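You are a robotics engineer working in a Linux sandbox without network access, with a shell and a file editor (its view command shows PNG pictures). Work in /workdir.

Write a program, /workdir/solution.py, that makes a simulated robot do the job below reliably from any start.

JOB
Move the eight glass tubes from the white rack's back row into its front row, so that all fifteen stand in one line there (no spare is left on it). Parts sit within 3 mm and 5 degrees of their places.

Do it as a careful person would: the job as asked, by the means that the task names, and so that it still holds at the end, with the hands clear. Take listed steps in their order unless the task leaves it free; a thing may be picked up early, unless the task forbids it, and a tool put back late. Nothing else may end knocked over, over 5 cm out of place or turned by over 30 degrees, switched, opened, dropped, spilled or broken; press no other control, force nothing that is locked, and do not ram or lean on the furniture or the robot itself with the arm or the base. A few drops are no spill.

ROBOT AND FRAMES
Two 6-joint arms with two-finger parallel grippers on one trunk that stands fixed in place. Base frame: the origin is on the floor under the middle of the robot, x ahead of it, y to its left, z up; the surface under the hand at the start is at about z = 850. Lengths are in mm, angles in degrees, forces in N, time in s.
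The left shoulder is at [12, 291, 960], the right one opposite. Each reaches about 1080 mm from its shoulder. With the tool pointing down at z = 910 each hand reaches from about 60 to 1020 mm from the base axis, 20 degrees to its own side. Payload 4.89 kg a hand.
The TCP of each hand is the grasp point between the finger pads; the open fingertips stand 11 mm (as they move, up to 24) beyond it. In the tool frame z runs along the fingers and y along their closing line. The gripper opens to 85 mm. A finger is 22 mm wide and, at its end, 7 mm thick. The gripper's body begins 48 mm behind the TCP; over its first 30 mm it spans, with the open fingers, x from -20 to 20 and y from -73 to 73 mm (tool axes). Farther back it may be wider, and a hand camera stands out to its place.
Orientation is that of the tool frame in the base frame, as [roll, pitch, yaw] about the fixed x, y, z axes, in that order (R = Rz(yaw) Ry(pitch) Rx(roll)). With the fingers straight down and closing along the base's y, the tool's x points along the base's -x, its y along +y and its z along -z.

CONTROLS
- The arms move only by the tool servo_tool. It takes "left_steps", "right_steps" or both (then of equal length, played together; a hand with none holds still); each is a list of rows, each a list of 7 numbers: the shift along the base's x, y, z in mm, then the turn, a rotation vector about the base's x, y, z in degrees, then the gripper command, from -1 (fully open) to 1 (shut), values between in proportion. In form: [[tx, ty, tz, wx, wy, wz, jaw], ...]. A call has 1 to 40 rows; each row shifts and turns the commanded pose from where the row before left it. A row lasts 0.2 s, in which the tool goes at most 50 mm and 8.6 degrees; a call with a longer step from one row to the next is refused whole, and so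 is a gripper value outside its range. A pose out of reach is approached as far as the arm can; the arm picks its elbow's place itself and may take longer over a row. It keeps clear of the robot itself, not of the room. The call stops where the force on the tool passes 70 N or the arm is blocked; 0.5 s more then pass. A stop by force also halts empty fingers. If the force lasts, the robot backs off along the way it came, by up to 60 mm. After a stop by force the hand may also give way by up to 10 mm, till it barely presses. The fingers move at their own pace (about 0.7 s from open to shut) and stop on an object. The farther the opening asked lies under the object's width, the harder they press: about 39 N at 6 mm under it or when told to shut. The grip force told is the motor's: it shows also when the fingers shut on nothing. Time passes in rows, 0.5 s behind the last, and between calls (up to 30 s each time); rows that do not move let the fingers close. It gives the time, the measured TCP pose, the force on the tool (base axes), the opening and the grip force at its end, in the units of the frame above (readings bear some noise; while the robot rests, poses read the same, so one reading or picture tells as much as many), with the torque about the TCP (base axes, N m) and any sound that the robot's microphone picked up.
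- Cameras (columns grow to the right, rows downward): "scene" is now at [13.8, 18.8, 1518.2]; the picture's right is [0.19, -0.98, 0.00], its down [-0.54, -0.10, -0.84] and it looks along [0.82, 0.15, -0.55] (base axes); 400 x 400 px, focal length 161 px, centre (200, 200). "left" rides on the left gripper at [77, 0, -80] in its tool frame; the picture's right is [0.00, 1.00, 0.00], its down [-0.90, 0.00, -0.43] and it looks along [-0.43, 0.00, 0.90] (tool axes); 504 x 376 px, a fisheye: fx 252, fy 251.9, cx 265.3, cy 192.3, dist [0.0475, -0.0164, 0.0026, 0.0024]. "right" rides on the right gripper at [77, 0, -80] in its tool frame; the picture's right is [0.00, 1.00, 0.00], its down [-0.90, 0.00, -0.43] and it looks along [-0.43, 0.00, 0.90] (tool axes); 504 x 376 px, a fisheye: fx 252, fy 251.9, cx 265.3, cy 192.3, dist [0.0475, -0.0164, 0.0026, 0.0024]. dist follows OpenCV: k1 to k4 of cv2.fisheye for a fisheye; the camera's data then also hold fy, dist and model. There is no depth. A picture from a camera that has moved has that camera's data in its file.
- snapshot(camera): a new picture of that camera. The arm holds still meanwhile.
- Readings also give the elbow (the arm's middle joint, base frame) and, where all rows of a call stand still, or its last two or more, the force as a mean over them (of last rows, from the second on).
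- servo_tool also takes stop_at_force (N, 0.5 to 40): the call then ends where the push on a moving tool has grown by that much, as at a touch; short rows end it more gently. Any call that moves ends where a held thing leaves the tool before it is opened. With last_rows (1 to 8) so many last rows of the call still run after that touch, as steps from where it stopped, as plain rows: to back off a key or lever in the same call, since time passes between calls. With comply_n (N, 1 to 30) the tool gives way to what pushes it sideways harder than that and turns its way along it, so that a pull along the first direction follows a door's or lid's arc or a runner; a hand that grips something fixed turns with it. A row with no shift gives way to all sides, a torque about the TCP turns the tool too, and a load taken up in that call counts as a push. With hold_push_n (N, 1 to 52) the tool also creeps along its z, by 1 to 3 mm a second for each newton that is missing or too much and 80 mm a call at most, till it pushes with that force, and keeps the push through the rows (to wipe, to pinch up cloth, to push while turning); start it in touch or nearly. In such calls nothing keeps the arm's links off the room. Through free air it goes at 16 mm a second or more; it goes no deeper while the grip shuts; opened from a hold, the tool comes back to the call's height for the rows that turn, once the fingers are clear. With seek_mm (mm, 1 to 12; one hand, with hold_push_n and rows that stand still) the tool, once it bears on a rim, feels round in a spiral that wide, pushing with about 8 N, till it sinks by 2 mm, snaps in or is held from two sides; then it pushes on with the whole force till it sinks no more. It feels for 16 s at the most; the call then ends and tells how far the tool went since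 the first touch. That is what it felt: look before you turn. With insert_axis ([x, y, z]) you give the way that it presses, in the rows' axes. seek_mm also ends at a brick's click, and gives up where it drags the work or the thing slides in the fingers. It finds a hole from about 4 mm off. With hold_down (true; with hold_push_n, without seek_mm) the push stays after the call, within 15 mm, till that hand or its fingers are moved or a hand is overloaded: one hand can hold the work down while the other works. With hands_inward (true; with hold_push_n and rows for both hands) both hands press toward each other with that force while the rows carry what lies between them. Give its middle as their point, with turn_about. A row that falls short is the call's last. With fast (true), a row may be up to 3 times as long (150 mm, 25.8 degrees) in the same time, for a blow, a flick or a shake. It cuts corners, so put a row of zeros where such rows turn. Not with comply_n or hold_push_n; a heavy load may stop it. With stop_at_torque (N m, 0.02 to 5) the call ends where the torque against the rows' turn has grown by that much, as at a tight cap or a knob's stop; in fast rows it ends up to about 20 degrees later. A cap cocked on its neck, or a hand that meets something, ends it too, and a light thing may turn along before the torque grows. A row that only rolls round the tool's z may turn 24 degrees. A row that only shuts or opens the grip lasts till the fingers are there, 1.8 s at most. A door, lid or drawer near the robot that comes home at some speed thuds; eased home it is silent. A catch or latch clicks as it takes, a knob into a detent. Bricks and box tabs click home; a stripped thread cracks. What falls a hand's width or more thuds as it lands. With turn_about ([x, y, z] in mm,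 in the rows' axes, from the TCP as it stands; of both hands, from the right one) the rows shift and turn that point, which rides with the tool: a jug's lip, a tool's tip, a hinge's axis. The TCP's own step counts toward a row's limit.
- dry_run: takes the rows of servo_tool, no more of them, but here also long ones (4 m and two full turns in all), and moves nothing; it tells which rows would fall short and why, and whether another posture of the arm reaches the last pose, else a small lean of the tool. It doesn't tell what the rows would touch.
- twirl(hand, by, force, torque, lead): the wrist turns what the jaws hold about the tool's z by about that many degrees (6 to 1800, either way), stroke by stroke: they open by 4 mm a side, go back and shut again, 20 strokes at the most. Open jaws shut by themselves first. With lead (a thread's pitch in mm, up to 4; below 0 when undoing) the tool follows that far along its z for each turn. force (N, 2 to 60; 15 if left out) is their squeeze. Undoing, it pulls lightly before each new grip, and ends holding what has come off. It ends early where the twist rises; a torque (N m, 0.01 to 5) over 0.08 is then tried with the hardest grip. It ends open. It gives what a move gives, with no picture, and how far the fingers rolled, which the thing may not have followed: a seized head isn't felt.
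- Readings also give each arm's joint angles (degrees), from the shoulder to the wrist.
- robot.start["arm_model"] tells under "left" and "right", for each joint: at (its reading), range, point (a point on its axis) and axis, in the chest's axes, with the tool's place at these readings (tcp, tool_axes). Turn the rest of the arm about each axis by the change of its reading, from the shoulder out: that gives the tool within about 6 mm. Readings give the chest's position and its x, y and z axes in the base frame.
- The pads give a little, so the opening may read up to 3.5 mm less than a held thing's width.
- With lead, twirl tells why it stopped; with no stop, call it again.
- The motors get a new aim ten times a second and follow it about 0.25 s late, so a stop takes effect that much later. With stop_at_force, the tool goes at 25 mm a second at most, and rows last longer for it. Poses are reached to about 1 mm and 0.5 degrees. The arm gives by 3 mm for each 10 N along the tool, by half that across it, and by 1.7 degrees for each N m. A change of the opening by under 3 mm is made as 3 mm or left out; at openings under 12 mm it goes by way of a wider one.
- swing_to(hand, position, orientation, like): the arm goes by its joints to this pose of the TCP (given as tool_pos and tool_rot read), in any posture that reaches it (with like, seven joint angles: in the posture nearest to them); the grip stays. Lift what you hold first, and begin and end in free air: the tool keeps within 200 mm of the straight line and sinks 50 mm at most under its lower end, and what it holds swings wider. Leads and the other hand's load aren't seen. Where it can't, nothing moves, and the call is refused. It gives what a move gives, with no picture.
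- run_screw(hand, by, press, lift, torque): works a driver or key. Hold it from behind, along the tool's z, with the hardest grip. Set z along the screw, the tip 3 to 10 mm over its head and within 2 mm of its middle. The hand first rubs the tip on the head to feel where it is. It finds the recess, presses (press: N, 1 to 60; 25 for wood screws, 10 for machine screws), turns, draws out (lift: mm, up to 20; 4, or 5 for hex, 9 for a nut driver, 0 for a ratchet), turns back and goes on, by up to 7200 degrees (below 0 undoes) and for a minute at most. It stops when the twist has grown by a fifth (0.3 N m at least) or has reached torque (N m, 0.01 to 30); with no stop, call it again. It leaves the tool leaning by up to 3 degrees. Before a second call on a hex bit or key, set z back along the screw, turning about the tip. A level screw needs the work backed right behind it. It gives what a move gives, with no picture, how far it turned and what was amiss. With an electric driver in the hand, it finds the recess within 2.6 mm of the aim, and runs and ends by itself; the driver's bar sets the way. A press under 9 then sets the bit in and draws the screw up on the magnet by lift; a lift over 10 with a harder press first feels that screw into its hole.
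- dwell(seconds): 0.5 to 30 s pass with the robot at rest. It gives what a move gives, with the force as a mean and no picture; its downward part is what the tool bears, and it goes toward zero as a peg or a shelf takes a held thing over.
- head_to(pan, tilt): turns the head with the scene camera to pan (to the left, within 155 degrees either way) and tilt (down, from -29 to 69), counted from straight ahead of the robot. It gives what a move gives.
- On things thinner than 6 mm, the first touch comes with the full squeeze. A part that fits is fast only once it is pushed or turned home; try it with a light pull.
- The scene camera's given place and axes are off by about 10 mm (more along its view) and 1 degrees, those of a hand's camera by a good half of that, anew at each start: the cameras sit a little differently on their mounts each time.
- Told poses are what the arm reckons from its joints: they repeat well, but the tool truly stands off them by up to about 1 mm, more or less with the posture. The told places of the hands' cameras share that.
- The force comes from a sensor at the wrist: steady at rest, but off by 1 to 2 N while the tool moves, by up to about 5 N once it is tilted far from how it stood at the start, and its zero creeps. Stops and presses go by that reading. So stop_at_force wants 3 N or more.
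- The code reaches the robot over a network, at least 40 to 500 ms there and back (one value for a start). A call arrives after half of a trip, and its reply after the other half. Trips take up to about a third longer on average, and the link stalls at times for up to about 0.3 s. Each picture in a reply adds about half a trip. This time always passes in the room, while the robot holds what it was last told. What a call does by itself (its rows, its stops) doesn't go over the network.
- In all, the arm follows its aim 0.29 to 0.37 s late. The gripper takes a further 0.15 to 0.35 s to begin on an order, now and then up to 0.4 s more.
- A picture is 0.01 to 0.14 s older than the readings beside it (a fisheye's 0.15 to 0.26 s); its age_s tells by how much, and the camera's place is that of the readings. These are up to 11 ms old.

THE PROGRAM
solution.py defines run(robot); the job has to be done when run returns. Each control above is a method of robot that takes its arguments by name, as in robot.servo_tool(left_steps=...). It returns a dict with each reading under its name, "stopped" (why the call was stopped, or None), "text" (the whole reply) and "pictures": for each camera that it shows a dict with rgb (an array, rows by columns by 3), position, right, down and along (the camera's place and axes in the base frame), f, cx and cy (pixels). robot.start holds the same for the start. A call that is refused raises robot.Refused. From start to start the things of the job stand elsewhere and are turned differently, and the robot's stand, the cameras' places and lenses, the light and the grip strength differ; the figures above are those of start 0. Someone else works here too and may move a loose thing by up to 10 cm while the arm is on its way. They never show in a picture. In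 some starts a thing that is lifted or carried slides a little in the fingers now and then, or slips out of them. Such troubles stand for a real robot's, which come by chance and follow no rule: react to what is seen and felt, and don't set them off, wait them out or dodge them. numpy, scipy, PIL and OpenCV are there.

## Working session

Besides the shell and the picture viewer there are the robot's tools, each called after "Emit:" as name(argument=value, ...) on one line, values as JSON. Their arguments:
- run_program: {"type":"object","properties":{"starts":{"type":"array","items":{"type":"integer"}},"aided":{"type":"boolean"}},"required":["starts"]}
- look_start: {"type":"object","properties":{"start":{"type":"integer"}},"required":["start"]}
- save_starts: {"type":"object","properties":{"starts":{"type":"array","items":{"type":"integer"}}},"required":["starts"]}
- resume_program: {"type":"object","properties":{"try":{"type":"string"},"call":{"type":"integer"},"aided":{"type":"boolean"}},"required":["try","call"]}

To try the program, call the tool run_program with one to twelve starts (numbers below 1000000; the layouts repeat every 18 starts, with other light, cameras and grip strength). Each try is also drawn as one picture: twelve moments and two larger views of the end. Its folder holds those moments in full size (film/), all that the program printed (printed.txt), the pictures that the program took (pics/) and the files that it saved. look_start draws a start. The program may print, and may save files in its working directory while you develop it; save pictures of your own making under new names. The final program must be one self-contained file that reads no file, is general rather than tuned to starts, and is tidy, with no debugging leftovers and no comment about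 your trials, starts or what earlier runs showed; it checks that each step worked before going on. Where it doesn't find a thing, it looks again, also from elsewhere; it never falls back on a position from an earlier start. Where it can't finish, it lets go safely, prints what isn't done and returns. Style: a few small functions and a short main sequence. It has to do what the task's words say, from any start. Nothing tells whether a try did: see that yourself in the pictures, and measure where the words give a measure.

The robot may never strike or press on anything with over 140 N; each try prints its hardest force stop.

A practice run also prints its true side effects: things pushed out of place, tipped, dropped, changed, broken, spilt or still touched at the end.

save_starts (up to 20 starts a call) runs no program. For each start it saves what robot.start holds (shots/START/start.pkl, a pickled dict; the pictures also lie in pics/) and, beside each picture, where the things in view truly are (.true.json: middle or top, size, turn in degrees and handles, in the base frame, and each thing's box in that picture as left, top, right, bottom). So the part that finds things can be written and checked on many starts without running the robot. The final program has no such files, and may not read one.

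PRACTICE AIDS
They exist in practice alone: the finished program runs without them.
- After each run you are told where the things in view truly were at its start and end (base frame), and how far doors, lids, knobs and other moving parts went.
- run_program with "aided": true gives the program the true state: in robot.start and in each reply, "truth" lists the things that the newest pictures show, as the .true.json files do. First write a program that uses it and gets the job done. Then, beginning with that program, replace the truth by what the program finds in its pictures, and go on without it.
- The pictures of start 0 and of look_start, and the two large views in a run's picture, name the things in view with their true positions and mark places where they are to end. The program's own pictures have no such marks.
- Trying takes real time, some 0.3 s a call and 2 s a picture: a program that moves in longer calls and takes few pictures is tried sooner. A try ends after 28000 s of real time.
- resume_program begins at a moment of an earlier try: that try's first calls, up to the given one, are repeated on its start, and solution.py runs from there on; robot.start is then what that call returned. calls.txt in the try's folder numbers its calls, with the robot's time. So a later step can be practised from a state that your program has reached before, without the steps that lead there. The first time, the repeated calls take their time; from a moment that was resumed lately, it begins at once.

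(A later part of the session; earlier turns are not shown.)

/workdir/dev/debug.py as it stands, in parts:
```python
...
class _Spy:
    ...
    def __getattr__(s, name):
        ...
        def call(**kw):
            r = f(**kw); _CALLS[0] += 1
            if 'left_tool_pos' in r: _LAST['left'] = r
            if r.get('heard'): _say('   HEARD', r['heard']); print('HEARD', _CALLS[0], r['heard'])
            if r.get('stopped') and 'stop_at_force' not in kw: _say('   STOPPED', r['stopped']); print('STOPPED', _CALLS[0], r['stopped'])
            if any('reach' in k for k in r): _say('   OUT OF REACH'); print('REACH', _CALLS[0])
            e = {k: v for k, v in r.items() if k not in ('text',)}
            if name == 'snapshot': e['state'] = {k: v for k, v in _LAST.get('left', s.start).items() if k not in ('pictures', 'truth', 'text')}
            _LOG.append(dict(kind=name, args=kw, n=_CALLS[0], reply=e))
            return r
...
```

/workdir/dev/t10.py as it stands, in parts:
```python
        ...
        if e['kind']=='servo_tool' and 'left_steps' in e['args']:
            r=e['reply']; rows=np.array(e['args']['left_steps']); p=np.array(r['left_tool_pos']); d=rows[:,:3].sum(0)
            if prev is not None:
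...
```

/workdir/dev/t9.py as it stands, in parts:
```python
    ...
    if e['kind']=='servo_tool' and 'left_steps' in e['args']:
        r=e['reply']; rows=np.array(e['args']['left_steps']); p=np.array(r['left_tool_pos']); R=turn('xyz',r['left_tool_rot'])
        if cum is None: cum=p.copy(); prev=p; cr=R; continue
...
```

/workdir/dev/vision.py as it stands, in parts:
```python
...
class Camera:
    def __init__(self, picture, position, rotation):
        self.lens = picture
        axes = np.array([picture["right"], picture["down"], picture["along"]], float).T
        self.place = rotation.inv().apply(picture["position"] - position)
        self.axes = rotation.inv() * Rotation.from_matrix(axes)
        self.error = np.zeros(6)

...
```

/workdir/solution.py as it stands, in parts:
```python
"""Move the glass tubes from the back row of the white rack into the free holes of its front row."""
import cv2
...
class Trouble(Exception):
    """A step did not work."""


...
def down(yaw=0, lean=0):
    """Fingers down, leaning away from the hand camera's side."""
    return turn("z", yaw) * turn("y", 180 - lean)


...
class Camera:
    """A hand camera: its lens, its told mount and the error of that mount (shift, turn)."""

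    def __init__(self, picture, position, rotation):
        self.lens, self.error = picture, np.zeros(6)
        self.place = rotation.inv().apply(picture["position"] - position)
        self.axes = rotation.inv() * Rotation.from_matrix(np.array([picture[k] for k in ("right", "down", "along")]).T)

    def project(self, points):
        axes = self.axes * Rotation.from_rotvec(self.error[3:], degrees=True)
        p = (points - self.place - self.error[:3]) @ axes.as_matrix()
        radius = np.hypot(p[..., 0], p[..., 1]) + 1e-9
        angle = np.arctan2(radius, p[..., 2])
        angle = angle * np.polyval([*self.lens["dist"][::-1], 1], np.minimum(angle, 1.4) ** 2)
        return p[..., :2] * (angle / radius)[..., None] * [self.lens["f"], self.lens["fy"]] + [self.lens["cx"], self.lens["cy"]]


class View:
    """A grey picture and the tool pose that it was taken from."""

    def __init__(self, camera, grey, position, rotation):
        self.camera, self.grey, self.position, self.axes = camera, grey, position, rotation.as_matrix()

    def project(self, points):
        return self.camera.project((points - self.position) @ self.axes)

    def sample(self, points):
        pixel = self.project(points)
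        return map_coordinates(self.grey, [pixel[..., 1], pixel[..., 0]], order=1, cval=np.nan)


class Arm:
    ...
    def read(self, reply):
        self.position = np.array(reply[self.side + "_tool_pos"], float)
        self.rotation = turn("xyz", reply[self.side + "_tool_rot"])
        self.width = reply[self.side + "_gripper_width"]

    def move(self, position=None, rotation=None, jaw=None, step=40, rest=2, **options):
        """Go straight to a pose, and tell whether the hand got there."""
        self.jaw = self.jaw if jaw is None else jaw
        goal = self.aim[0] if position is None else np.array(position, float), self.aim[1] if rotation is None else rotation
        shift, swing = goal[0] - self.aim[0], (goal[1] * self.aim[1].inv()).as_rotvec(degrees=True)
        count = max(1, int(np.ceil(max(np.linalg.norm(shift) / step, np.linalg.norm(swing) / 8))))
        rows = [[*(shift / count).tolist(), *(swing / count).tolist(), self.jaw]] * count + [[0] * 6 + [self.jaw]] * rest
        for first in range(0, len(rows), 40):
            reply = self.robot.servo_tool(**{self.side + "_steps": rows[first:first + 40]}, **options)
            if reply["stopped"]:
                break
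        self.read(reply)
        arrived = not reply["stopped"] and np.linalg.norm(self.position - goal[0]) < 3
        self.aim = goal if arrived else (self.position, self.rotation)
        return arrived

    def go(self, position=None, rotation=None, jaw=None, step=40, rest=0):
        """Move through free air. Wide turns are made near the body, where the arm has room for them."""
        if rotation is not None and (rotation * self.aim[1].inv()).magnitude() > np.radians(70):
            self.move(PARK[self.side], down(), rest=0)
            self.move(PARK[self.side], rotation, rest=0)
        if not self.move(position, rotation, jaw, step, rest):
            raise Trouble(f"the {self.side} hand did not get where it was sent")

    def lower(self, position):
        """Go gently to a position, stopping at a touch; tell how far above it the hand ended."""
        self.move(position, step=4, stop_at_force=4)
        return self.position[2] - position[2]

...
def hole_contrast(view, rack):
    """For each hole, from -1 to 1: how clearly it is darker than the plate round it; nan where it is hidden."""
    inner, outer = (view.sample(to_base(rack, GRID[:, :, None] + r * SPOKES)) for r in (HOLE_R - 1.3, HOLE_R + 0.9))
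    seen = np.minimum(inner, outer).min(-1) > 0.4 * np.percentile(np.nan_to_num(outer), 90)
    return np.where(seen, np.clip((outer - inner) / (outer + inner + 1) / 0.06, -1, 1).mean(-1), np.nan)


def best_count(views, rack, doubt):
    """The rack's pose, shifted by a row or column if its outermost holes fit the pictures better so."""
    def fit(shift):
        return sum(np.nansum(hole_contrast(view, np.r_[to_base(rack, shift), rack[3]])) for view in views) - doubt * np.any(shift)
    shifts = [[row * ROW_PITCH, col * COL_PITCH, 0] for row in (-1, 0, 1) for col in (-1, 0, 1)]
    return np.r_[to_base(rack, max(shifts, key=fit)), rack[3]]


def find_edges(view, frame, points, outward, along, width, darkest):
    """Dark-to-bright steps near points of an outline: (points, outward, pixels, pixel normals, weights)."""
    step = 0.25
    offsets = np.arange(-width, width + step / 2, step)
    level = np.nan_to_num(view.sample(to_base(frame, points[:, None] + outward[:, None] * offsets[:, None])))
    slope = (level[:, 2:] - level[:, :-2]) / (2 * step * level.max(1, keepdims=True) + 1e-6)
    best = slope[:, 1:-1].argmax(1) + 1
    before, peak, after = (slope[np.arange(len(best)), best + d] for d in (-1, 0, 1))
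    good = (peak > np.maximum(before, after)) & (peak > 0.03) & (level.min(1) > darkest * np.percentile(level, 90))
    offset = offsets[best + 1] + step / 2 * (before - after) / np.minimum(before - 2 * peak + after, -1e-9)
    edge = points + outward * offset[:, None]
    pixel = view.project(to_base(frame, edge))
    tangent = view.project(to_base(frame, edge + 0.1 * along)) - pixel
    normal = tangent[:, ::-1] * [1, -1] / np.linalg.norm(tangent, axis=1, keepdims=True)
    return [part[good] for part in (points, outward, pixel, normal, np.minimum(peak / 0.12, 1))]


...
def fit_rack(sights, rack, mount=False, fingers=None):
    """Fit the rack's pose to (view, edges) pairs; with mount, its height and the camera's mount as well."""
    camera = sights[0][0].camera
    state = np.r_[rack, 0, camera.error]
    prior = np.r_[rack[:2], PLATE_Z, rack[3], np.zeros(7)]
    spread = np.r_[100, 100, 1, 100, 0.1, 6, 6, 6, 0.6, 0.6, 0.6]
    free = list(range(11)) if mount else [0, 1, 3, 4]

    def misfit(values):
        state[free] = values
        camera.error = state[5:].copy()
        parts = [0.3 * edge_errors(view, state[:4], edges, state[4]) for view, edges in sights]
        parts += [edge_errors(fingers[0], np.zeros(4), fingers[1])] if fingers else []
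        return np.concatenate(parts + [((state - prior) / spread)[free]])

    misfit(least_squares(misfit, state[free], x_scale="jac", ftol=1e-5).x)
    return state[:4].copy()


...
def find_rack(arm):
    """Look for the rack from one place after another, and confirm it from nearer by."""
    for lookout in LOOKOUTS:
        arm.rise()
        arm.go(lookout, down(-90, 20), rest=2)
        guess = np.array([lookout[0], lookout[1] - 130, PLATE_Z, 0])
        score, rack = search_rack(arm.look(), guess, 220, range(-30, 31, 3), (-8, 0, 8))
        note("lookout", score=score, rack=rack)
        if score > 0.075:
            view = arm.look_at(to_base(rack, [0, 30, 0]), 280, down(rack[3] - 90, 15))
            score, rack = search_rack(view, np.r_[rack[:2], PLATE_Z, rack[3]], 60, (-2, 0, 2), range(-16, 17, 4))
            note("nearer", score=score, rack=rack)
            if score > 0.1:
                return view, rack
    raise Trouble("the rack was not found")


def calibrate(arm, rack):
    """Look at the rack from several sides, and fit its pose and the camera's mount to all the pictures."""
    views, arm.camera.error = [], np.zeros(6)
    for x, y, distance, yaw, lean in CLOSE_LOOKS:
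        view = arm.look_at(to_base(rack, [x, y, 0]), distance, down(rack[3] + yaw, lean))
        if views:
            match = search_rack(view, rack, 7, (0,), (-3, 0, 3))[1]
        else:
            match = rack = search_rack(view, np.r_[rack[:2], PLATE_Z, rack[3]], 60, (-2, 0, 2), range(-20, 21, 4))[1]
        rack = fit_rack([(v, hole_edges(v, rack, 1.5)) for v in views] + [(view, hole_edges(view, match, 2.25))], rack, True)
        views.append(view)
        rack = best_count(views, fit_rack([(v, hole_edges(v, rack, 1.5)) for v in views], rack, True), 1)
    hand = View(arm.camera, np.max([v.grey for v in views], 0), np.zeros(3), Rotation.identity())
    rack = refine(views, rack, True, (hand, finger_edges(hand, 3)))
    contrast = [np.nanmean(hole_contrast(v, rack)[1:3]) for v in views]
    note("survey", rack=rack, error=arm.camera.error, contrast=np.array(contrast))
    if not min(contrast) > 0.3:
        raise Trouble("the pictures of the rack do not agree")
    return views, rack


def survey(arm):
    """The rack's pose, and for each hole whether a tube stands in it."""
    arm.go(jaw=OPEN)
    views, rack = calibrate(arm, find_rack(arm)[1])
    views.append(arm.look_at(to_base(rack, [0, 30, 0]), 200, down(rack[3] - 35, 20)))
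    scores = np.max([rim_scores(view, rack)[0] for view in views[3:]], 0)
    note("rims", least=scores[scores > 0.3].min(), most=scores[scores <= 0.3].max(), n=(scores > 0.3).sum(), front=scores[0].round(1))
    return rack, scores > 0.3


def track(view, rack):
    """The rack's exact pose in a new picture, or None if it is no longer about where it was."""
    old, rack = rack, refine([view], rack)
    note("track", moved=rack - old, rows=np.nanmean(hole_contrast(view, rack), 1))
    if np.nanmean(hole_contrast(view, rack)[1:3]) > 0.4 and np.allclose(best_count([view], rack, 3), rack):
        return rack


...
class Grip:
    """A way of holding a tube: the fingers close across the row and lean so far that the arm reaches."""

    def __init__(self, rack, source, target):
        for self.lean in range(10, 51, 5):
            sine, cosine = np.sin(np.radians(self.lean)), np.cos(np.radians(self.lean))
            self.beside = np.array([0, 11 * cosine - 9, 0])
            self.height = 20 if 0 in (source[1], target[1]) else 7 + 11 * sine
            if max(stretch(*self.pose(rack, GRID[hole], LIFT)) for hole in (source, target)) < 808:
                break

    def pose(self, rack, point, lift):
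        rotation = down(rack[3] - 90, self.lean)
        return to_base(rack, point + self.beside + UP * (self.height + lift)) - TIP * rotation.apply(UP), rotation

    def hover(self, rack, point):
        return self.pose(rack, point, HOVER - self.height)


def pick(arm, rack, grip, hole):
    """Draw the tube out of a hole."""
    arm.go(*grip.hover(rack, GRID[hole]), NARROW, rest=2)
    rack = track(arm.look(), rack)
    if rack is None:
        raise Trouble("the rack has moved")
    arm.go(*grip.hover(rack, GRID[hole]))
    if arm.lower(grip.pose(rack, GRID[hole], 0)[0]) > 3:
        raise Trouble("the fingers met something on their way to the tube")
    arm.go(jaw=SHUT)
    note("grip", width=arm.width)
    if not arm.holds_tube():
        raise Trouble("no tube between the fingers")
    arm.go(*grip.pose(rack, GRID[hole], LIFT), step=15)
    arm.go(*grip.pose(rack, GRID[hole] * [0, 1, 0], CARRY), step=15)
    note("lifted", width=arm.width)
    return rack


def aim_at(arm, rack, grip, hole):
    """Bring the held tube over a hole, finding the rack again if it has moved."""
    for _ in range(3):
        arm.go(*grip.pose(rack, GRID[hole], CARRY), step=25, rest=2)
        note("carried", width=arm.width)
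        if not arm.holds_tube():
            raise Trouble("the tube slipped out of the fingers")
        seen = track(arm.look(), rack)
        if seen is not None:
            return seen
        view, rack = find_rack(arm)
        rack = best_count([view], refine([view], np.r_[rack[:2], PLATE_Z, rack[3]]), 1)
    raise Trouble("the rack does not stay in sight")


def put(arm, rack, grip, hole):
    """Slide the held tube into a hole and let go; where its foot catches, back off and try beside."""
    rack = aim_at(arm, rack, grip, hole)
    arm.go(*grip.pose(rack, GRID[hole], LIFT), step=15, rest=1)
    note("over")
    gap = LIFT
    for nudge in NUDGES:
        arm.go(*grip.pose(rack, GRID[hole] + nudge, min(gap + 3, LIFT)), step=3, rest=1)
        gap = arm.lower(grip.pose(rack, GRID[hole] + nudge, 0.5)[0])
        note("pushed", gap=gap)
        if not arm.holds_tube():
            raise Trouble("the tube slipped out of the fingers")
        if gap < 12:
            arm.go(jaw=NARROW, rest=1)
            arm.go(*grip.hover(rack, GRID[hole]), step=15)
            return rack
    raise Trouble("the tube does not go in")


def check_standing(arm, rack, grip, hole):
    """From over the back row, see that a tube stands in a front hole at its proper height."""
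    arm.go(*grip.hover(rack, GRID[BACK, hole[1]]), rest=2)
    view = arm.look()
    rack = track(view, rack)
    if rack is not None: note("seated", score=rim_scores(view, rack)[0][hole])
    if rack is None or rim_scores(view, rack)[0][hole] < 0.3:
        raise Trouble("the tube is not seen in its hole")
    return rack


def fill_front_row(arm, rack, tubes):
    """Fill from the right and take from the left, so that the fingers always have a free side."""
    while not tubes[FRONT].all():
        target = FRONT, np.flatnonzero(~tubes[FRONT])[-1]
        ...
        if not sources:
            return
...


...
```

```bash
cd /workdir && cp dev/main.py dev/main_v2.py && cat > dev/main.py <<'E'
"""Move the glass tubes from the back row of the white rack into the free holes of its front row."""
import cv2
import numpy as np
from scipy.ndimage import map_coordinates
from scipy.optimize import least_squares
from scipy.spatial.transform import Rotation

# The rack's shape. Its pose is [x, y, z, yaw] of the middle of its top plate; columns count from the robot's left.
TABLE_Z, PLATE_Z = 850.0, 953.0
ROWS, COLS, FRONT, BACK = 4, 15, 0, 3
ROW_PITCH, COL_PITCH, HOLE_R, TUBE_OUT = 21.66, 15.2, 6.75, 34.5
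GRID = np.array([[[(r - 1.5) * ROW_PITCH, (7 - c) * COL_PITCH, 0] for c in range(COLS)] for r in range(ROWS)])
HOLES = GRID.reshape(-1, 3)
SPOKES = np.array([[np.cos(a), np.sin(a), 0] for a in np.arange(24) * np.pi / 12])
UP = np.array([0.0, 0.0, 1.0])

OPEN, NARROW, SHUT = -1.0, 0.4, 1.0
TIP = 24.0  # shut fingertips beyond the TCP
HOVER = 55.0  # empty fingertips over the plate
LIFT, CARRY = 80.0, 110.0  # lifts at which a tube's foot clears the plate, and the other tubes
TUBE_SEEN = 0.3  # least rim score of a standing tube
PARK = {"left": (550, 100, 1170), "right": (450, -300, 1150)}
LOOKOUTS = [(740, 130, 1140), (720, 10, 1140), (740, 250, 1160), (620, 130, 1160), (800, 160, 1140)]
# x and y of the point looked at (rack frame), its distance, the hand's yaw and lean
CLOSE_LOOKS = [(0, 30, 210, -90, 20), (0, 30, 200, -65, 25), (0, 30, 200, -115, 25), (25, 50, 170, -90, 10),
               (25, 50, 190, 90, -35), (25, -20, 190, 90, -35)]
NUDGES = [(0, 0, 0)] + [radius * SPOKES[10 * k % 24] for radius in (0.9, 1.5, 2.2) for k in range(6)]


class Trouble(Exception):
    """A step did not work."""


def turn(axis, degrees):
    return Rotation.from_euler(axis, degrees, degrees=True)


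def down(yaw=0, lean=0):
    """Fingers down, leaning away from the hand camera's side."""
    return turn("z", yaw) * turn("y", 180 - lean)


def to_base(rack, points):
    return np.asarray(points, float) @ turn("z", rack[3]).as_matrix().T + rack[:3]


def stretch(position, rotation):
    """How far the left arm's two long links, 817 mm in all, must span to put the tool at this pose."""
    along = rotation.apply(UP)
    wrist = position - 242 * along - [60, 420, 960]
    radius = np.sqrt(wrist[0] ** 2 + wrist[1] ** 2 - 134 ** 2)
    bearing = np.arctan2(wrist[1], wrist[0]) + np.arctan2(134, radius)
    tilt = np.arctan2(along[0] * np.cos(bearing) + along[1] * np.sin(bearing), -along[2])
    return np.hypot(radius - 100 * np.cos(tilt), wrist[2] - 100 * np.sin(tilt))


class Camera:
    """A hand camera: its lens, its told mount and the error of that mount (shift, turn)."""

    def __init__(self, picture, position, rotation):
        self.lens, self.error = picture, np.zeros(6)
        self.place = rotation.inv().apply(picture["position"] - position)
        self.axes = rotation.inv() * Rotation.from_matrix(np.array([picture[k] for k in ("right", "down", "along")]).T)

    def project(self, points):
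        lens, axes = self.lens, self.axes * Rotation.from_rotvec(self.error[3:], degrees=True)
        p = (points - self.place - self.error[:3]) @ axes.as_matrix()
        radius = np.hypot(p[..., 0], p[..., 1]) + 1e-9
        angle = np.arctan2(radius, p[..., 2])
        angle = angle * np.polyval([*lens["dist"][::-1], 1], np.minimum(angle, 1.4) ** 2)
        return p[..., :2] * (angle / radius)[..., None] * [lens["f"], lens["fy"]] + [lens["cx"], lens["cy"]]


class View:
    """A grey picture and the tool pose that it was taken from."""

    def __init__(self, camera, grey, position, rotation):
        self.camera, self.grey, self.position, self.axes = camera, grey, position, rotation.as_matrix()

    def project(self, points):
        return self.camera.project((points - self.position) @ self.axes)

    def sample(self, points):
        pixel = self.project(points)
        return map_coordinates(self.grey, [pixel[..., 1], pixel[..., 0]], order=1, cval=np.nan)


class Arm:
    """One arm with its gripper and hand camera, moved to absolute poses."""

    def __init__(self, robot, side):
        self.robot, self.side, self.jaw = robot, side, OPEN
        self.read(robot.start)
        self.aim = self.position, self.rotation
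        self.camera = Camera(robot.start["pictures"][side], self.position, self.rotation)

    def read(self, reply):
        self.position = np.array(reply[self.side + "_tool_pos"], float)
        self.rotation = turn("xyz", reply[self.side + "_tool_rot"])
        self.width = reply[self.side + "_gripper_width"]

    def move(self, position=None, rotation=None, jaw=None, step=40, rest=0, **options):
        """Go straight to a pose, and tell whether the hand got there."""
        self.jaw = self.jaw if jaw is None else jaw
        position = self.aim[0] if position is None else np.array(position, float)
        rotation = self.aim[1] if rotation is None else rotation
        shift, swing = position - self.aim[0], (rotation * self.aim[1].inv()).as_rotvec(degrees=True)
        count = max(1, int(np.ceil(max(np.linalg.norm(shift) / step, np.linalg.norm(swing) / 8))))
        rows = [[*(shift / count).tolist(), *(swing / count).tolist(), self.jaw]] * count + [[0] * 6 + [self.jaw]] * rest
        for first in range(0, len(rows), 40):
            reply = self.robot.servo_tool(**{self.side + "_steps": rows[first:first + 40]}, **options)
            if reply["stopped"]:
                break
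        self.read(reply)
        arrived = not reply["stopped"] and np.linalg.norm(self.position - position) < 3
        self.aim = self.position, self.rotation
        if arrived:  # halfway between order and reading, so that neither drift nor backlash adds up
            self.aim = (position + self.position) / 2, Rotation.concatenate([rotation, self.rotation]).mean()
        return arrived

    def go(self, position=None, rotation=None, jaw=None, step=40, rest=0):
        """Move through free air. Wide turns are made near the body, where the arm has room for them."""
        if rotation is not None and (rotation * self.aim[1].inv()).magnitude() > np.radians(70):
            self.go_park()
            self.move(rotation=rotation)
        if not self.move(position, rotation, jaw, step, rest):
            raise Trouble(f"the {self.side} hand did not get where it was sent")

    def go_park(self):
        self.move(PARK[self.side], down())

    def lower(self, position):
        """Go gently to a position, stopping at a touch; tell how far above it the hand ended."""
        self.move(position, step=4, rest=2, stop_at_force=4)
        return self.position[2] - position[2]

    def rise(self):
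        self.move([*self.aim[0][:2], max(self.aim[0][2], PLATE_Z + 150)], step=15)

    def holds_tube(self):
        return self.jaw == SHUT and 9 < self.width < 14

    def look(self, position, rotation, jaw=None, step=40):
        """Take a picture from a pose, or from as near to it as the arm reaches."""
        position = np.array(position, float)
        while stretch(position, rotation) > 809:
            position += [-4, 3, 0]
        self.go(position, rotation, jaw, step, rest=2)
        rgb = self.robot.snapshot(camera=self.side)["pictures"][self.side]["rgb"]
        grey = cv2.GaussianBlur(rgb.astype(np.float32).mean(2), (0, 0), 0.6)
        return View(self.camera, grey, self.position, self.rotation)

    def look_at(self, target, distance, rotation):
        return self.look(target - rotation.apply(self.camera.place + self.camera.axes.apply([0, 0, distance])), rotation)


# Reading the pictures

def band(image):
    return cv2.GaussianBlur(image, (0, 0), 1.0) - cv2.GaussianBlur(image, (0, 0), 4.0)


def plate_points(margin):
    x, y = np.meshgrid(np.arange(-margin - 48, margin + 49), np.arange(-margin - 122, margin + 123), indexing="ij")
    return np.stack([x, y, 0 * x], -1)


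def plate_template():
    points = plate_points(0)
    gap = np.linalg.norm(points[:, :, None] - HOLES, axis=-1).min(-1)
    return band(np.float32(np.clip(gap - HOLE_R + 0.5, 0, 1) * (abs(points[..., 0]) <= 41)))


def search_rack(view, guess, margin, yaws, heights):
    """(score, pose) at which the plate's pattern of holes fits the picture best, within margin of a guess."""
    template, plane, found = plate_template(), plate_points(margin), []
    for frame in (guess + [0, 0, height, yaw] for height in heights for yaw in yaws):
        detail = np.clip(band(np.log(np.nan_to_num(view.sample(to_base(frame, plane))) + 10)), -0.08, 0.08)
        score = cv2.matchTemplate(detail, template, cv2.TM_CCORR) / (template ** 2).sum()
        i, j = np.unravel_index(score.argmax(), score.shape)
        found.append((score[i, j], np.r_[to_base(frame, [i - margin, j - margin, 0]), frame[3]]))
    return max(found, key=lambda match: match[0])


def hole_contrast(view, rack):
    """For each hole, from -1 to 1: how clearly it is darker than the plate round it; nan where it is hidden."""
    inner, outer = (view.sample(to_base(rack, GRID[:, :, None] + r * SPOKES)) for r in (HOLE_R - 1.3, HOLE_R + 0.9))
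    seen = np.minimum(inner, outer).min(-1) > 0.4 * np.percentile(np.nan_to_num(outer), 90)
    return np.where(seen, np.clip((outer - inner) / (outer + inner + 1) / 0.06, -1, 1).mean(-1), np.nan)


def shows_rack(view, rack):
    """Whether the two middle rows of holes lie in the picture where this pose puts them."""
    contrast = hole_contrast(view, rack)[1:3]
    return np.nansum(contrast) > 0.4 * max(np.isfinite(contrast).sum(), 4)


def best_count(views, rack, doubt):
    """The rack's pose, shifted by a row or column if its outermost holes fit the pictures better so."""
    def shifted(shift):
        return np.r_[to_base(rack, shift), rack[3]]

    def fit(shift):
        return sum(np.nansum(hole_contrast(view, shifted(shift))) for view in views) - doubt * np.any(shift)

    return shifted(max(([row * ROW_PITCH, col * COL_PITCH, 0] for row in (-1, 0, 1) for col in (-1, 0, 1)), key=fit))


def find_edges(view, frame, points, outward, along, width, darkest):
    """Dark-to-bright steps near points of an outline: (points, outward, pixels, pixel normals, weights)."""
    step = 0.25
    offsets = np.arange(-width, width + step / 2, step)
    level = np.nan_to_num(view.sample(to_base(frame, points[:, None] + outward[:, None] * offsets[:, None])))
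    slope = (level[:, 2:] - level[:, :-2]) / (2 * step * level.max(1, keepdims=True) + 1e-6)
    best = slope[:, 1:-1].argmax(1) + 1
    before, peak, after = (slope[np.arange(len(best)), best + d] for d in (-1, 0, 1))
    good = (peak > np.maximum(before, after)) & (peak > 0.03) & (level.min(1) > darkest * np.percentile(level, 90))
    offset = offsets[best + 1] + step / 2 * (before - after) / np.minimum(before - 2 * peak + after, -1e-9)
    edge = points + outward * offset[:, None]
    pixel = view.project(to_base(frame, edge))
    tangent = view.project(to_base(frame, edge + 0.1 * along)) - pixel
    normal = tangent[:, ::-1] * [1, -1] / np.linalg.norm(tangent, axis=1, keepdims=True)
    return [part[good] for part in (points, outward, pixel, normal, np.minimum(peak / 0.12, 1))]


def hole_edges(view, rack, width):
    outward = np.tile(SPOKES, (len(HOLES), 1))
    points = np.repeat(HOLES, len(SPOKES), 0) + HOLE_R * outward
    return view, find_edges(view, rack, points, outward, np.cross(outward, UP), width, 0.38)


def finger_edges(views):
    """The inner edges of the open fingers, in the tool frame: they stay dark in every picture."""
    view = View(views[0].camera, np.max([v.grey for v in views], 0), np.zeros(3), Rotation.identity())
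    lines = [([-11, side * 42.55, z], [0, -side, 0], UP) for side in (-1, 1) for z in np.linspace(-18, 6, 12)]
    lines += [([x, side * 42.55, 11], [0, -side, 0], [1, 0, 0]) for side in (-1, 1) for x in np.linspace(-7, 7, 8)]
    return view, find_edges(view, np.zeros(4), *np.array(lines, float).transpose(1, 0, 2), 3, 0)


def edge_errors(view, edges, frame, grow=0):
    points, outward, pixel, normal, weight = edges
    error = weight * ((view.project(to_base(frame, points + grow * outward)) - pixel) * normal).sum(1)
    return error / (1 + (error / 0.4) ** 2) ** 0.25


def fit_rack(sights, rack, mount=False, fingers=None):
    """Fit the rack's pose to (view, edges) pairs; with mount, its height and the camera's mount as well."""
    camera = sights[0][0].camera
    state = np.r_[rack, 0, camera.error]  # pose, growth of the holes' radius, error of the mount
    prior = np.r_[rack[:2], PLATE_Z, rack[3], np.zeros(7)]
    spread = np.r_[100, 100, 1, 100, 0.1, 6, 6, 6, 0.6, 0.6, 0.6]
    free = list(range(11)) if mount else [0, 1, 3, 4]

    def misfit(values):
        state[free] = values
        camera.error = state[5:].copy()
        parts = [0.3 * edge_errors(*sight, state[:4], state[4]) for sight in sights]
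        parts += [edge_errors(*fingers, np.zeros(4))] if fingers else []
        return np.concatenate(parts + [((state - prior) / spread)[free]])

    misfit(least_squares(misfit, state[free], x_scale="jac", ftol=1e-5).x)
    return state[:4].copy()


def refine(views, rack, mount=False, fingers=None):
    for width in (2.25, 1.5):
        rack = fit_rack([hole_edges(view, rack, width) for view in views], rack, mount, fingers)
    return rack


def track(view, rack):
    """The rack's exact pose in a new picture, or None if it is no longer about where it was."""
    rack = refine([view], rack)
    return rack if shows_rack(view, rack) and np.allclose(best_count([view], rack, 3), rack) else None


def rim_scores(view, rack):
    """For each hole, from -1 to 1: how clearly the rim of a fully seated tube shows above it."""
    steps = np.arange(-2, 2.1, 0.5)
    centres = (GRID[:, :, None] + [[x, y, TUBE_OUT] for x in steps for y in steps])[..., None, :]
    inner, rim, outer = (np.log(view.sample(to_base(rack, centres + r * SPOKES)) + 10) for r in (3.9, 5.6, 7.3))
    return np.clip(np.nan_to_num(np.minimum(rim - inner, rim - outer)) / 0.05, -1, 1).mean(-1).max(-1)


# Finding the rack and the tubes

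def find_rack(arm, height=PLATE_Z):
    """Look for the rack from one place after another, and confirm it from nearer by."""
    arm.rise()
    for x, y, z in LOOKOUTS:
        view = arm.look((x, y, z), down(-90, 20))
        score, rack = search_rack(view, np.r_[x, y - 130, height, 0], 220, range(-30, 31, 3), (-8, 0, 8))
        if score > 0.075:
            view = arm.look_at(to_base(rack, [0, 30, 0]), 280, down(rack[3] - 90, 15))
            score, rack = search_rack(view, np.r_[rack[:2], height, rack[3]], 60, (-2, 0, 2), range(-16, 17, 4))
            if score > 0.1:
                return view, np.r_[rack[:2], height, rack[3]]
    raise Trouble("the rack was not found")


def calibrate(arm, rack):
    """Look at the rack from several sides, and fit its pose and the camera's mount to all the pictures."""
    views = []
    for x, y, distance, yaw, lean in CLOSE_LOOKS:
        view = arm.look_at(to_base(rack, [x, y, 0]), distance, down(rack[3] + yaw, lean))
        if views:
            match = search_rack(view, rack, 7, (0,), (-3, 0, 3))[1]
        else:
            match = rack = search_rack(view, rack, 60, (-2, 0, 2), range(-20, 21, 4))[1]
        rack = fit_rack([hole_edges(v, rack, 1.5) for v in views] + [hole_edges(view, match, 2.25)], rack, True)
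        views.append(view)
        rack = best_count(views, fit_rack([hole_edges(v, rack, 1.5) for v in views], rack, True), 1)
        if not all(shows_rack(v, rack) for v in views):
            raise Trouble("the pictures of the rack do not agree")
    return views, refine(views, rack, True, finger_edges(views))


def survey(arm):
    """The rack's pose, and for each hole whether a tube stands in it."""
    arm.camera.error = np.zeros(6)
    arm.go(jaw=OPEN)
    views, rack = calibrate(arm, find_rack(arm)[1])
    scores = np.max([rim_scores(view, rack) for view in views[3:]], 0)
    for y, yaw in ((30, -35), (-50, -60), (70, -120)):
        view = arm.look_at(to_base(rack, [0, y, 0]), 200, down(rack[3] + yaw, 20))
        scores = np.maximum(scores, rim_scores(view, rack))
        if (scores > TUBE_SEEN).sum() >= COLS:
            break
    return rack, scores >= max(TUBE_SEEN, np.sort(scores, axis=None)[-COLS])


# Moving the tubes

class Grip:
    """A way of holding a tube: the fingers close across the row and lean so far that the arm reaches."""

    def __init__(self, rack, source, target):
        for lean in range(10, 51, 5):
            self.lean = lean
            self.beside = np.array([0, 11 * np.cos(np.radians(lean)) - 9, 0])
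            self.height = 20 if 0 in (source[1], target[1]) else 7 + 11 * np.sin(np.radians(lean))
            poses = self.pose(rack, GRID[source], LIFT), self.pose(rack, GRID[target], CARRY)
            if max(stretch(*pose) for pose in poses) < 808:
                break

    def pose(self, rack, point, lift):
        """The tool's pose when it holds a tube so far above its seat at a point of the plate."""
        rotation = down(rack[3] - 90, self.lean)
        return to_base(rack, point + self.beside + UP * (self.height + lift)) - TIP * rotation.apply(UP), rotation

    def hover(self, rack, point):
        return self.pose(rack, point, HOVER - self.height)


def pick(arm, rack, grip, hole):
    """Draw the tube out of a hole, and return the rack's pose as last seen."""
    rack = track(arm.look(*grip.hover(rack, GRID[hole]), NARROW), rack)
    if rack is None:
        raise Trouble("the rack has moved")
    arm.go(*grip.hover(rack, GRID[hole]))
    if arm.lower(grip.pose(rack, GRID[hole], 0)[0]) > 3:
        raise Trouble("the fingers met something on their way to the tube")
    arm.go(jaw=SHUT)
    if not arm.holds_tube():
        raise Trouble("there is no tube between the fingers")
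    arm.go(*grip.pose(rack, GRID[hole], LIFT), step=15)
    arm.go(*grip.pose(rack, GRID[hole] * [0, 1, 0], CARRY), step=15)
    return rack


def aim_at(arm, rack, grip, hole):
    """Carry the held tube over a hole and return the rack's pose, finding the rack again if it has moved."""
    for _ in range(3):
        seen = track(arm.look(*grip.pose(rack, GRID[hole], CARRY), step=25), rack)
        if not arm.holds_tube():
            raise Trouble("the tube slipped out of the fingers")
        if seen is not None:
            return seen
        view, rack = find_rack(arm, rack[2])
        rack = best_count([view], refine([view], rack), 1)
    raise Trouble("the rack does not stay in sight")


def put(arm, rack, grip, hole):
    """Slide the held tube into a hole and let go; where its foot catches, back off and try beside."""
    gap = CARRY
    for nudge in NUDGES:
        arm.go(*grip.pose(rack, GRID[hole] + nudge, min(gap + 3, CARRY)), step=3, rest=1)
        gap = arm.lower(grip.pose(rack, GRID[hole] + nudge, 0.5)[0])
        if not arm.holds_tube():
            raise Trouble("the tube slipped out of the fingers")
        if gap < 12:
            arm.go(jaw=NARROW, rest=1)
            arm.go(*grip.hover(rack, GRID[hole]), step=15)
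            return
    raise Trouble("the tube does not go in")


def transfer(arm, rack, source, target):
    """Move a tube and see that it stands. One that will not go in goes back, or into the hole nearest the arm."""
    grip = Grip(rack, source, target)
    rack = pick(arm, rack, grip, source)
    for hole in (target, target, source, (FRONT, 0)):
        try:
            rack = aim_at(arm, rack, grip, hole)
            put(arm, rack, grip, hole)
            break
        except Trouble:
            if not arm.holds_tube():
                raise
            arm.rise()
    view = arm.look(*grip.hover(rack, GRID[BACK, target[1]])) if not arm.holds_tube() else None
    rack = view and track(view, rack)
    if rack is None or rim_scores(view, rack)[target] < TUBE_SEEN:
        raise Trouble("the tube is not seen in its hole")
    return rack


def fill_front_row(arm, rack, tubes):
    """Fill from the right and take from the left, so that the fingers always have a free side."""
    while tubes[1:].any():
        target = FRONT, np.flatnonzero(~tubes[FRONT])[-1]
        source = next((row, col) for row in (FRONT, BACK, 2, 1) for col in np.flatnonzero(tubes[row])
                      if row != FRONT or col < target[1])
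        rack = transfer(arm, rack, source, target)
        tubes[source], tubes[target] = False, True


def let_go(arm):
    """Open the fingers and lift them clear; a tube still held is first lowered until something bears it."""
    if arm.holds_tube():
        arm.lower([*arm.position[:2], TABLE_Z + 60])
    arm.move(jaw=NARROW if arm.jaw == SHUT else None, rest=2)
    arm.rise()


def run(robot):
    Arm(robot, "right").go_park()
    arm = Arm(robot, "left")
    for _ in range(12):
        try:
            rack, tubes = survey(arm)
            state = f"{tubes[FRONT].sum()} of the {COLS} tubes stand in the front row"
            if not tubes[1:].any():
                break
            fill_front_row(arm, rack, tubes)
        except Trouble as trouble:
            state = str(trouble)
            let_go(arm)
    arm.go_park()
    print(state)
E
```

```text
(no output)
```

```bash
cd /workdir && python3 - <<'E'
s=open('dev/main.py').read()
a=s.index('def transfer('); b=s.index('def let_go(')
s=s[:a]+'''def place(arm, rack, grip, holes):
    """Put the held tube into the first of these holes that takes it, and return the rack's pose."""
    for hole in holes:
        try:
            rack = aim_at(arm, rack, grip, hole)
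            put(arm, rack, grip, hole)
            return rack
        except Trouble:
            if not arm.holds_tube():
                raise
            arm.rise()
    raise Trouble("the tube goes into no hole")


def check_standing(arm, rack, grip, hole):
    """From over the back row, see that a tube stands fully seated in a front hole; return the rack's pose."""
    view = arm.look(*grip.hover(rack, GRID[BACK, hole[1]]))
    rack = track(view, rack)
    if rack is None or rim_scores(view, rack)[hole] < TUBE_SEEN:
        raise Trouble("the tube is not seen in its hole")
    return rack


def fill_front_row(arm, rack, tubes):
    """Fill from the right and take from the left, so that the fingers always have a free side."""
    while tubes[FRONT + 1:].any():
        target = FRONT, np.flatnonzero(~tubes[FRONT])[-1]
        source = next((row, col) for row in (FRONT, BACK, 2, 1) for col in np.flatnonzero(tubes[row])
                      if row != FRONT or col < target[1])
        grip = Grip(rack, source, target)
        rack = pick(arm, rack, grip, source)
        rack = place(arm, rack, grip, (target, target, source, (FRONT, 0)))
        rack = check_standing(arm, rack, grip, target)
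        tubes[source], tubes[target] = False, True


'''+s[b:]
a=s.index('def run(robot)')
s=s[:a]+'''def run(robot):
    Arm(robot, "right").go_park()
    arm = Arm(robot, "left")
    report = "Not done: the tubes were never seen."
    for _ in range(ROUNDS):
        try:
            rack, tubes = survey(arm)
            if tubes[FRONT].all():
                report = "Done: all fifteen tubes stand in the front row."
                break
            report = f"Not done: {COLS - tubes[FRONT].sum()} front holes were empty when last counted."
            fill_front_row(arm, rack, tubes)
        except Trouble as trouble:
            print(f"Looking again, since {trouble}.")
            let_go(arm)
    arm.go_park()
    print(report)
'''
s=s.replace('''TUBE_SEEN = 0.3  # least rim score of a standing tube
''','''TUBE_SEEN = 0.3  # least rim score of a standing tube
ROUNDS = 12
''')
s=s.replace("def find_rack(arm, height=PLATE_Z):","def find_rack(arm, height):").replace("find_rack(arm)[1]","find_rack(arm, PLATE_Z)[1]")
open('dev/main.py','w').write(s)
E
cat > dev/debug.py <<'E'

# ---- development hooks
import pickle as _pickle
np.set_printoptions(precision=2, suppress=True, linewidth=220)
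_LOG = []; _LAST = {}; _CALLS = [0]
def _tubes(reply): return [t for t in reply.get('truth') or [] if 'glass' in t['name']]
def _held():
    r = _LAST.get('left')
    if not r or not _tubes(r): return ''
    p = np.array(r['left_tool_pos']); R = turn('xyz', r['left_tool_rot']); tip = p + 24 * R.apply(UP)
    t = min(_tubes(r), key=lambda t: np.linalg.norm((np.array(t['centre']) - tip + [0, 0, 30]) * [1, 1, .3]))
    return ' | tube-tip %s tilt %s' % (np.array(t['centre']) - tip, t.get('tilt'))
def _say(*a):
    with open('notes.txt', 'a') as f: print(*a, file=f)
def note(tag, **kw):
    _LOG.append(dict(kind='note', tag=tag, n0=_CALLS[0], **kw))
    _say('[%d]' % _CALLS[0], tag, *['%s=%s' % (k, round(float(v), 2) if isinstance(v, (float, np.floating)) else v) for k, v in kw.items()], _held() if tag in ('lower', 'pick', 'aim_at') else '')
def _wrap(name, what):
    f = globals()[name]
    def g(*a, **k):
        r = f(*a, **k); note(name, **what(r, *a, **k)); return r
    globals()[name] = g
_wrap('search_rack', lambda r, *a: dict(score=r[0], rack=r[1], margin=a[2]))
_wrap('shows_rack', lambda r, v, k: dict(ok=r, c=np.nanmean(hole_contrast(v, k)[1:3]), n=np.isfinite(hole_contrast(v, k)[1:3]).sum()))
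_wrap('track', lambda r, v, k: dict(moved=None if r is None else r - k))
_wrap('rim_scores', lambda r, v, k: dict(front=r[0].round(1), back=r[3].round(1), mid=r[1:3].max()))
_wrap('survey', lambda r, a: dict(rack=r[0], n=r[1].sum(), error=a.camera.error))
_wrap('pick', lambda r, a, k, g, h: dict(hole=tuple(map(int, h)), lean=g.lean, width=a.width))
_wrap('aim_at', lambda r, a, k, g, h: dict(hole=tuple(map(int, h)), width=a.width))
_wrap('put', lambda r, a, k, g, h: dict())
_lower = Arm.lower
def _l(s, p):
    r = _lower(s, p); note('lower', gap=r, off=(s.position - p)[:2], width=s.width, held=s.jaw == SHUT); return r
Arm.lower = _l
def _t(s, what): Exception.__init__(s, what); note('trouble', what=what)
Trouble.__init__ = _t
def _summary():
    N = [e for e in _LOG if e['kind'] == 'note']; tries = []; n = 0
    for e in N:
        n += e['tag'] == 'lower' and e['held']
        if e['tag'] == 'put': tries.append(int(n)); n = 0
    print('pushes', tries, 'leans', [e['lean'] for e in N if e['tag'] == 'pick'], 'troubles', sum(e['tag'] == 'trouble' for e in N))
class _Spy:
    def __init__(s, robot): s._r = robot; s.start = robot.start; s.Refused = robot.Refused
    def __getattr__(s, name):
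        f = getattr(s._r, name)
        def call(**kw):
            r = f(**kw); _CALLS[0] += 1
            if 'left_tool_pos' in r: _LAST['left'] = r
            if r.get('heard'): _say('   HEARD', r['heard']); print('HEARD', _CALLS[0], r['heard'])
            if r.get('stopped') and 'stop_at_force' not in kw: _say('   STOPPED', r['stopped']); print('STOPPED', _CALLS[0], r['stopped'])
            if any('reach' in k for k in r): _say('   OUT OF REACH'); print('REACH', _CALLS[0])
            e = {k: v for k, v in r.items() if k not in ('text',)}
            if name == 'snapshot': e['state'] = {k: v for k, v in _LAST.get('left', s.start).items() if k not in ('pictures', 'truth', 'text')}
            _LOG.append(dict(kind=name, args=kw, n=_CALLS[0], reply=e))
            return r
        return call
_run = run
def run(robot):
    try: _run(_Spy(robot))
    finally: _summary(); _pickle.dump(_LOG, open('log.pkl', 'wb'))
E
cat dev/main.py dev/debug.py > solution.py && python3 -c "import solution" && python3 -c "import scipy; print(scipy.__version__)"; df -h /workdir | tail -1; du -sh runs
```

```text
1.16.1
/dev/vda        252G  2.7G   79G   4% /
1.3G	runs
```

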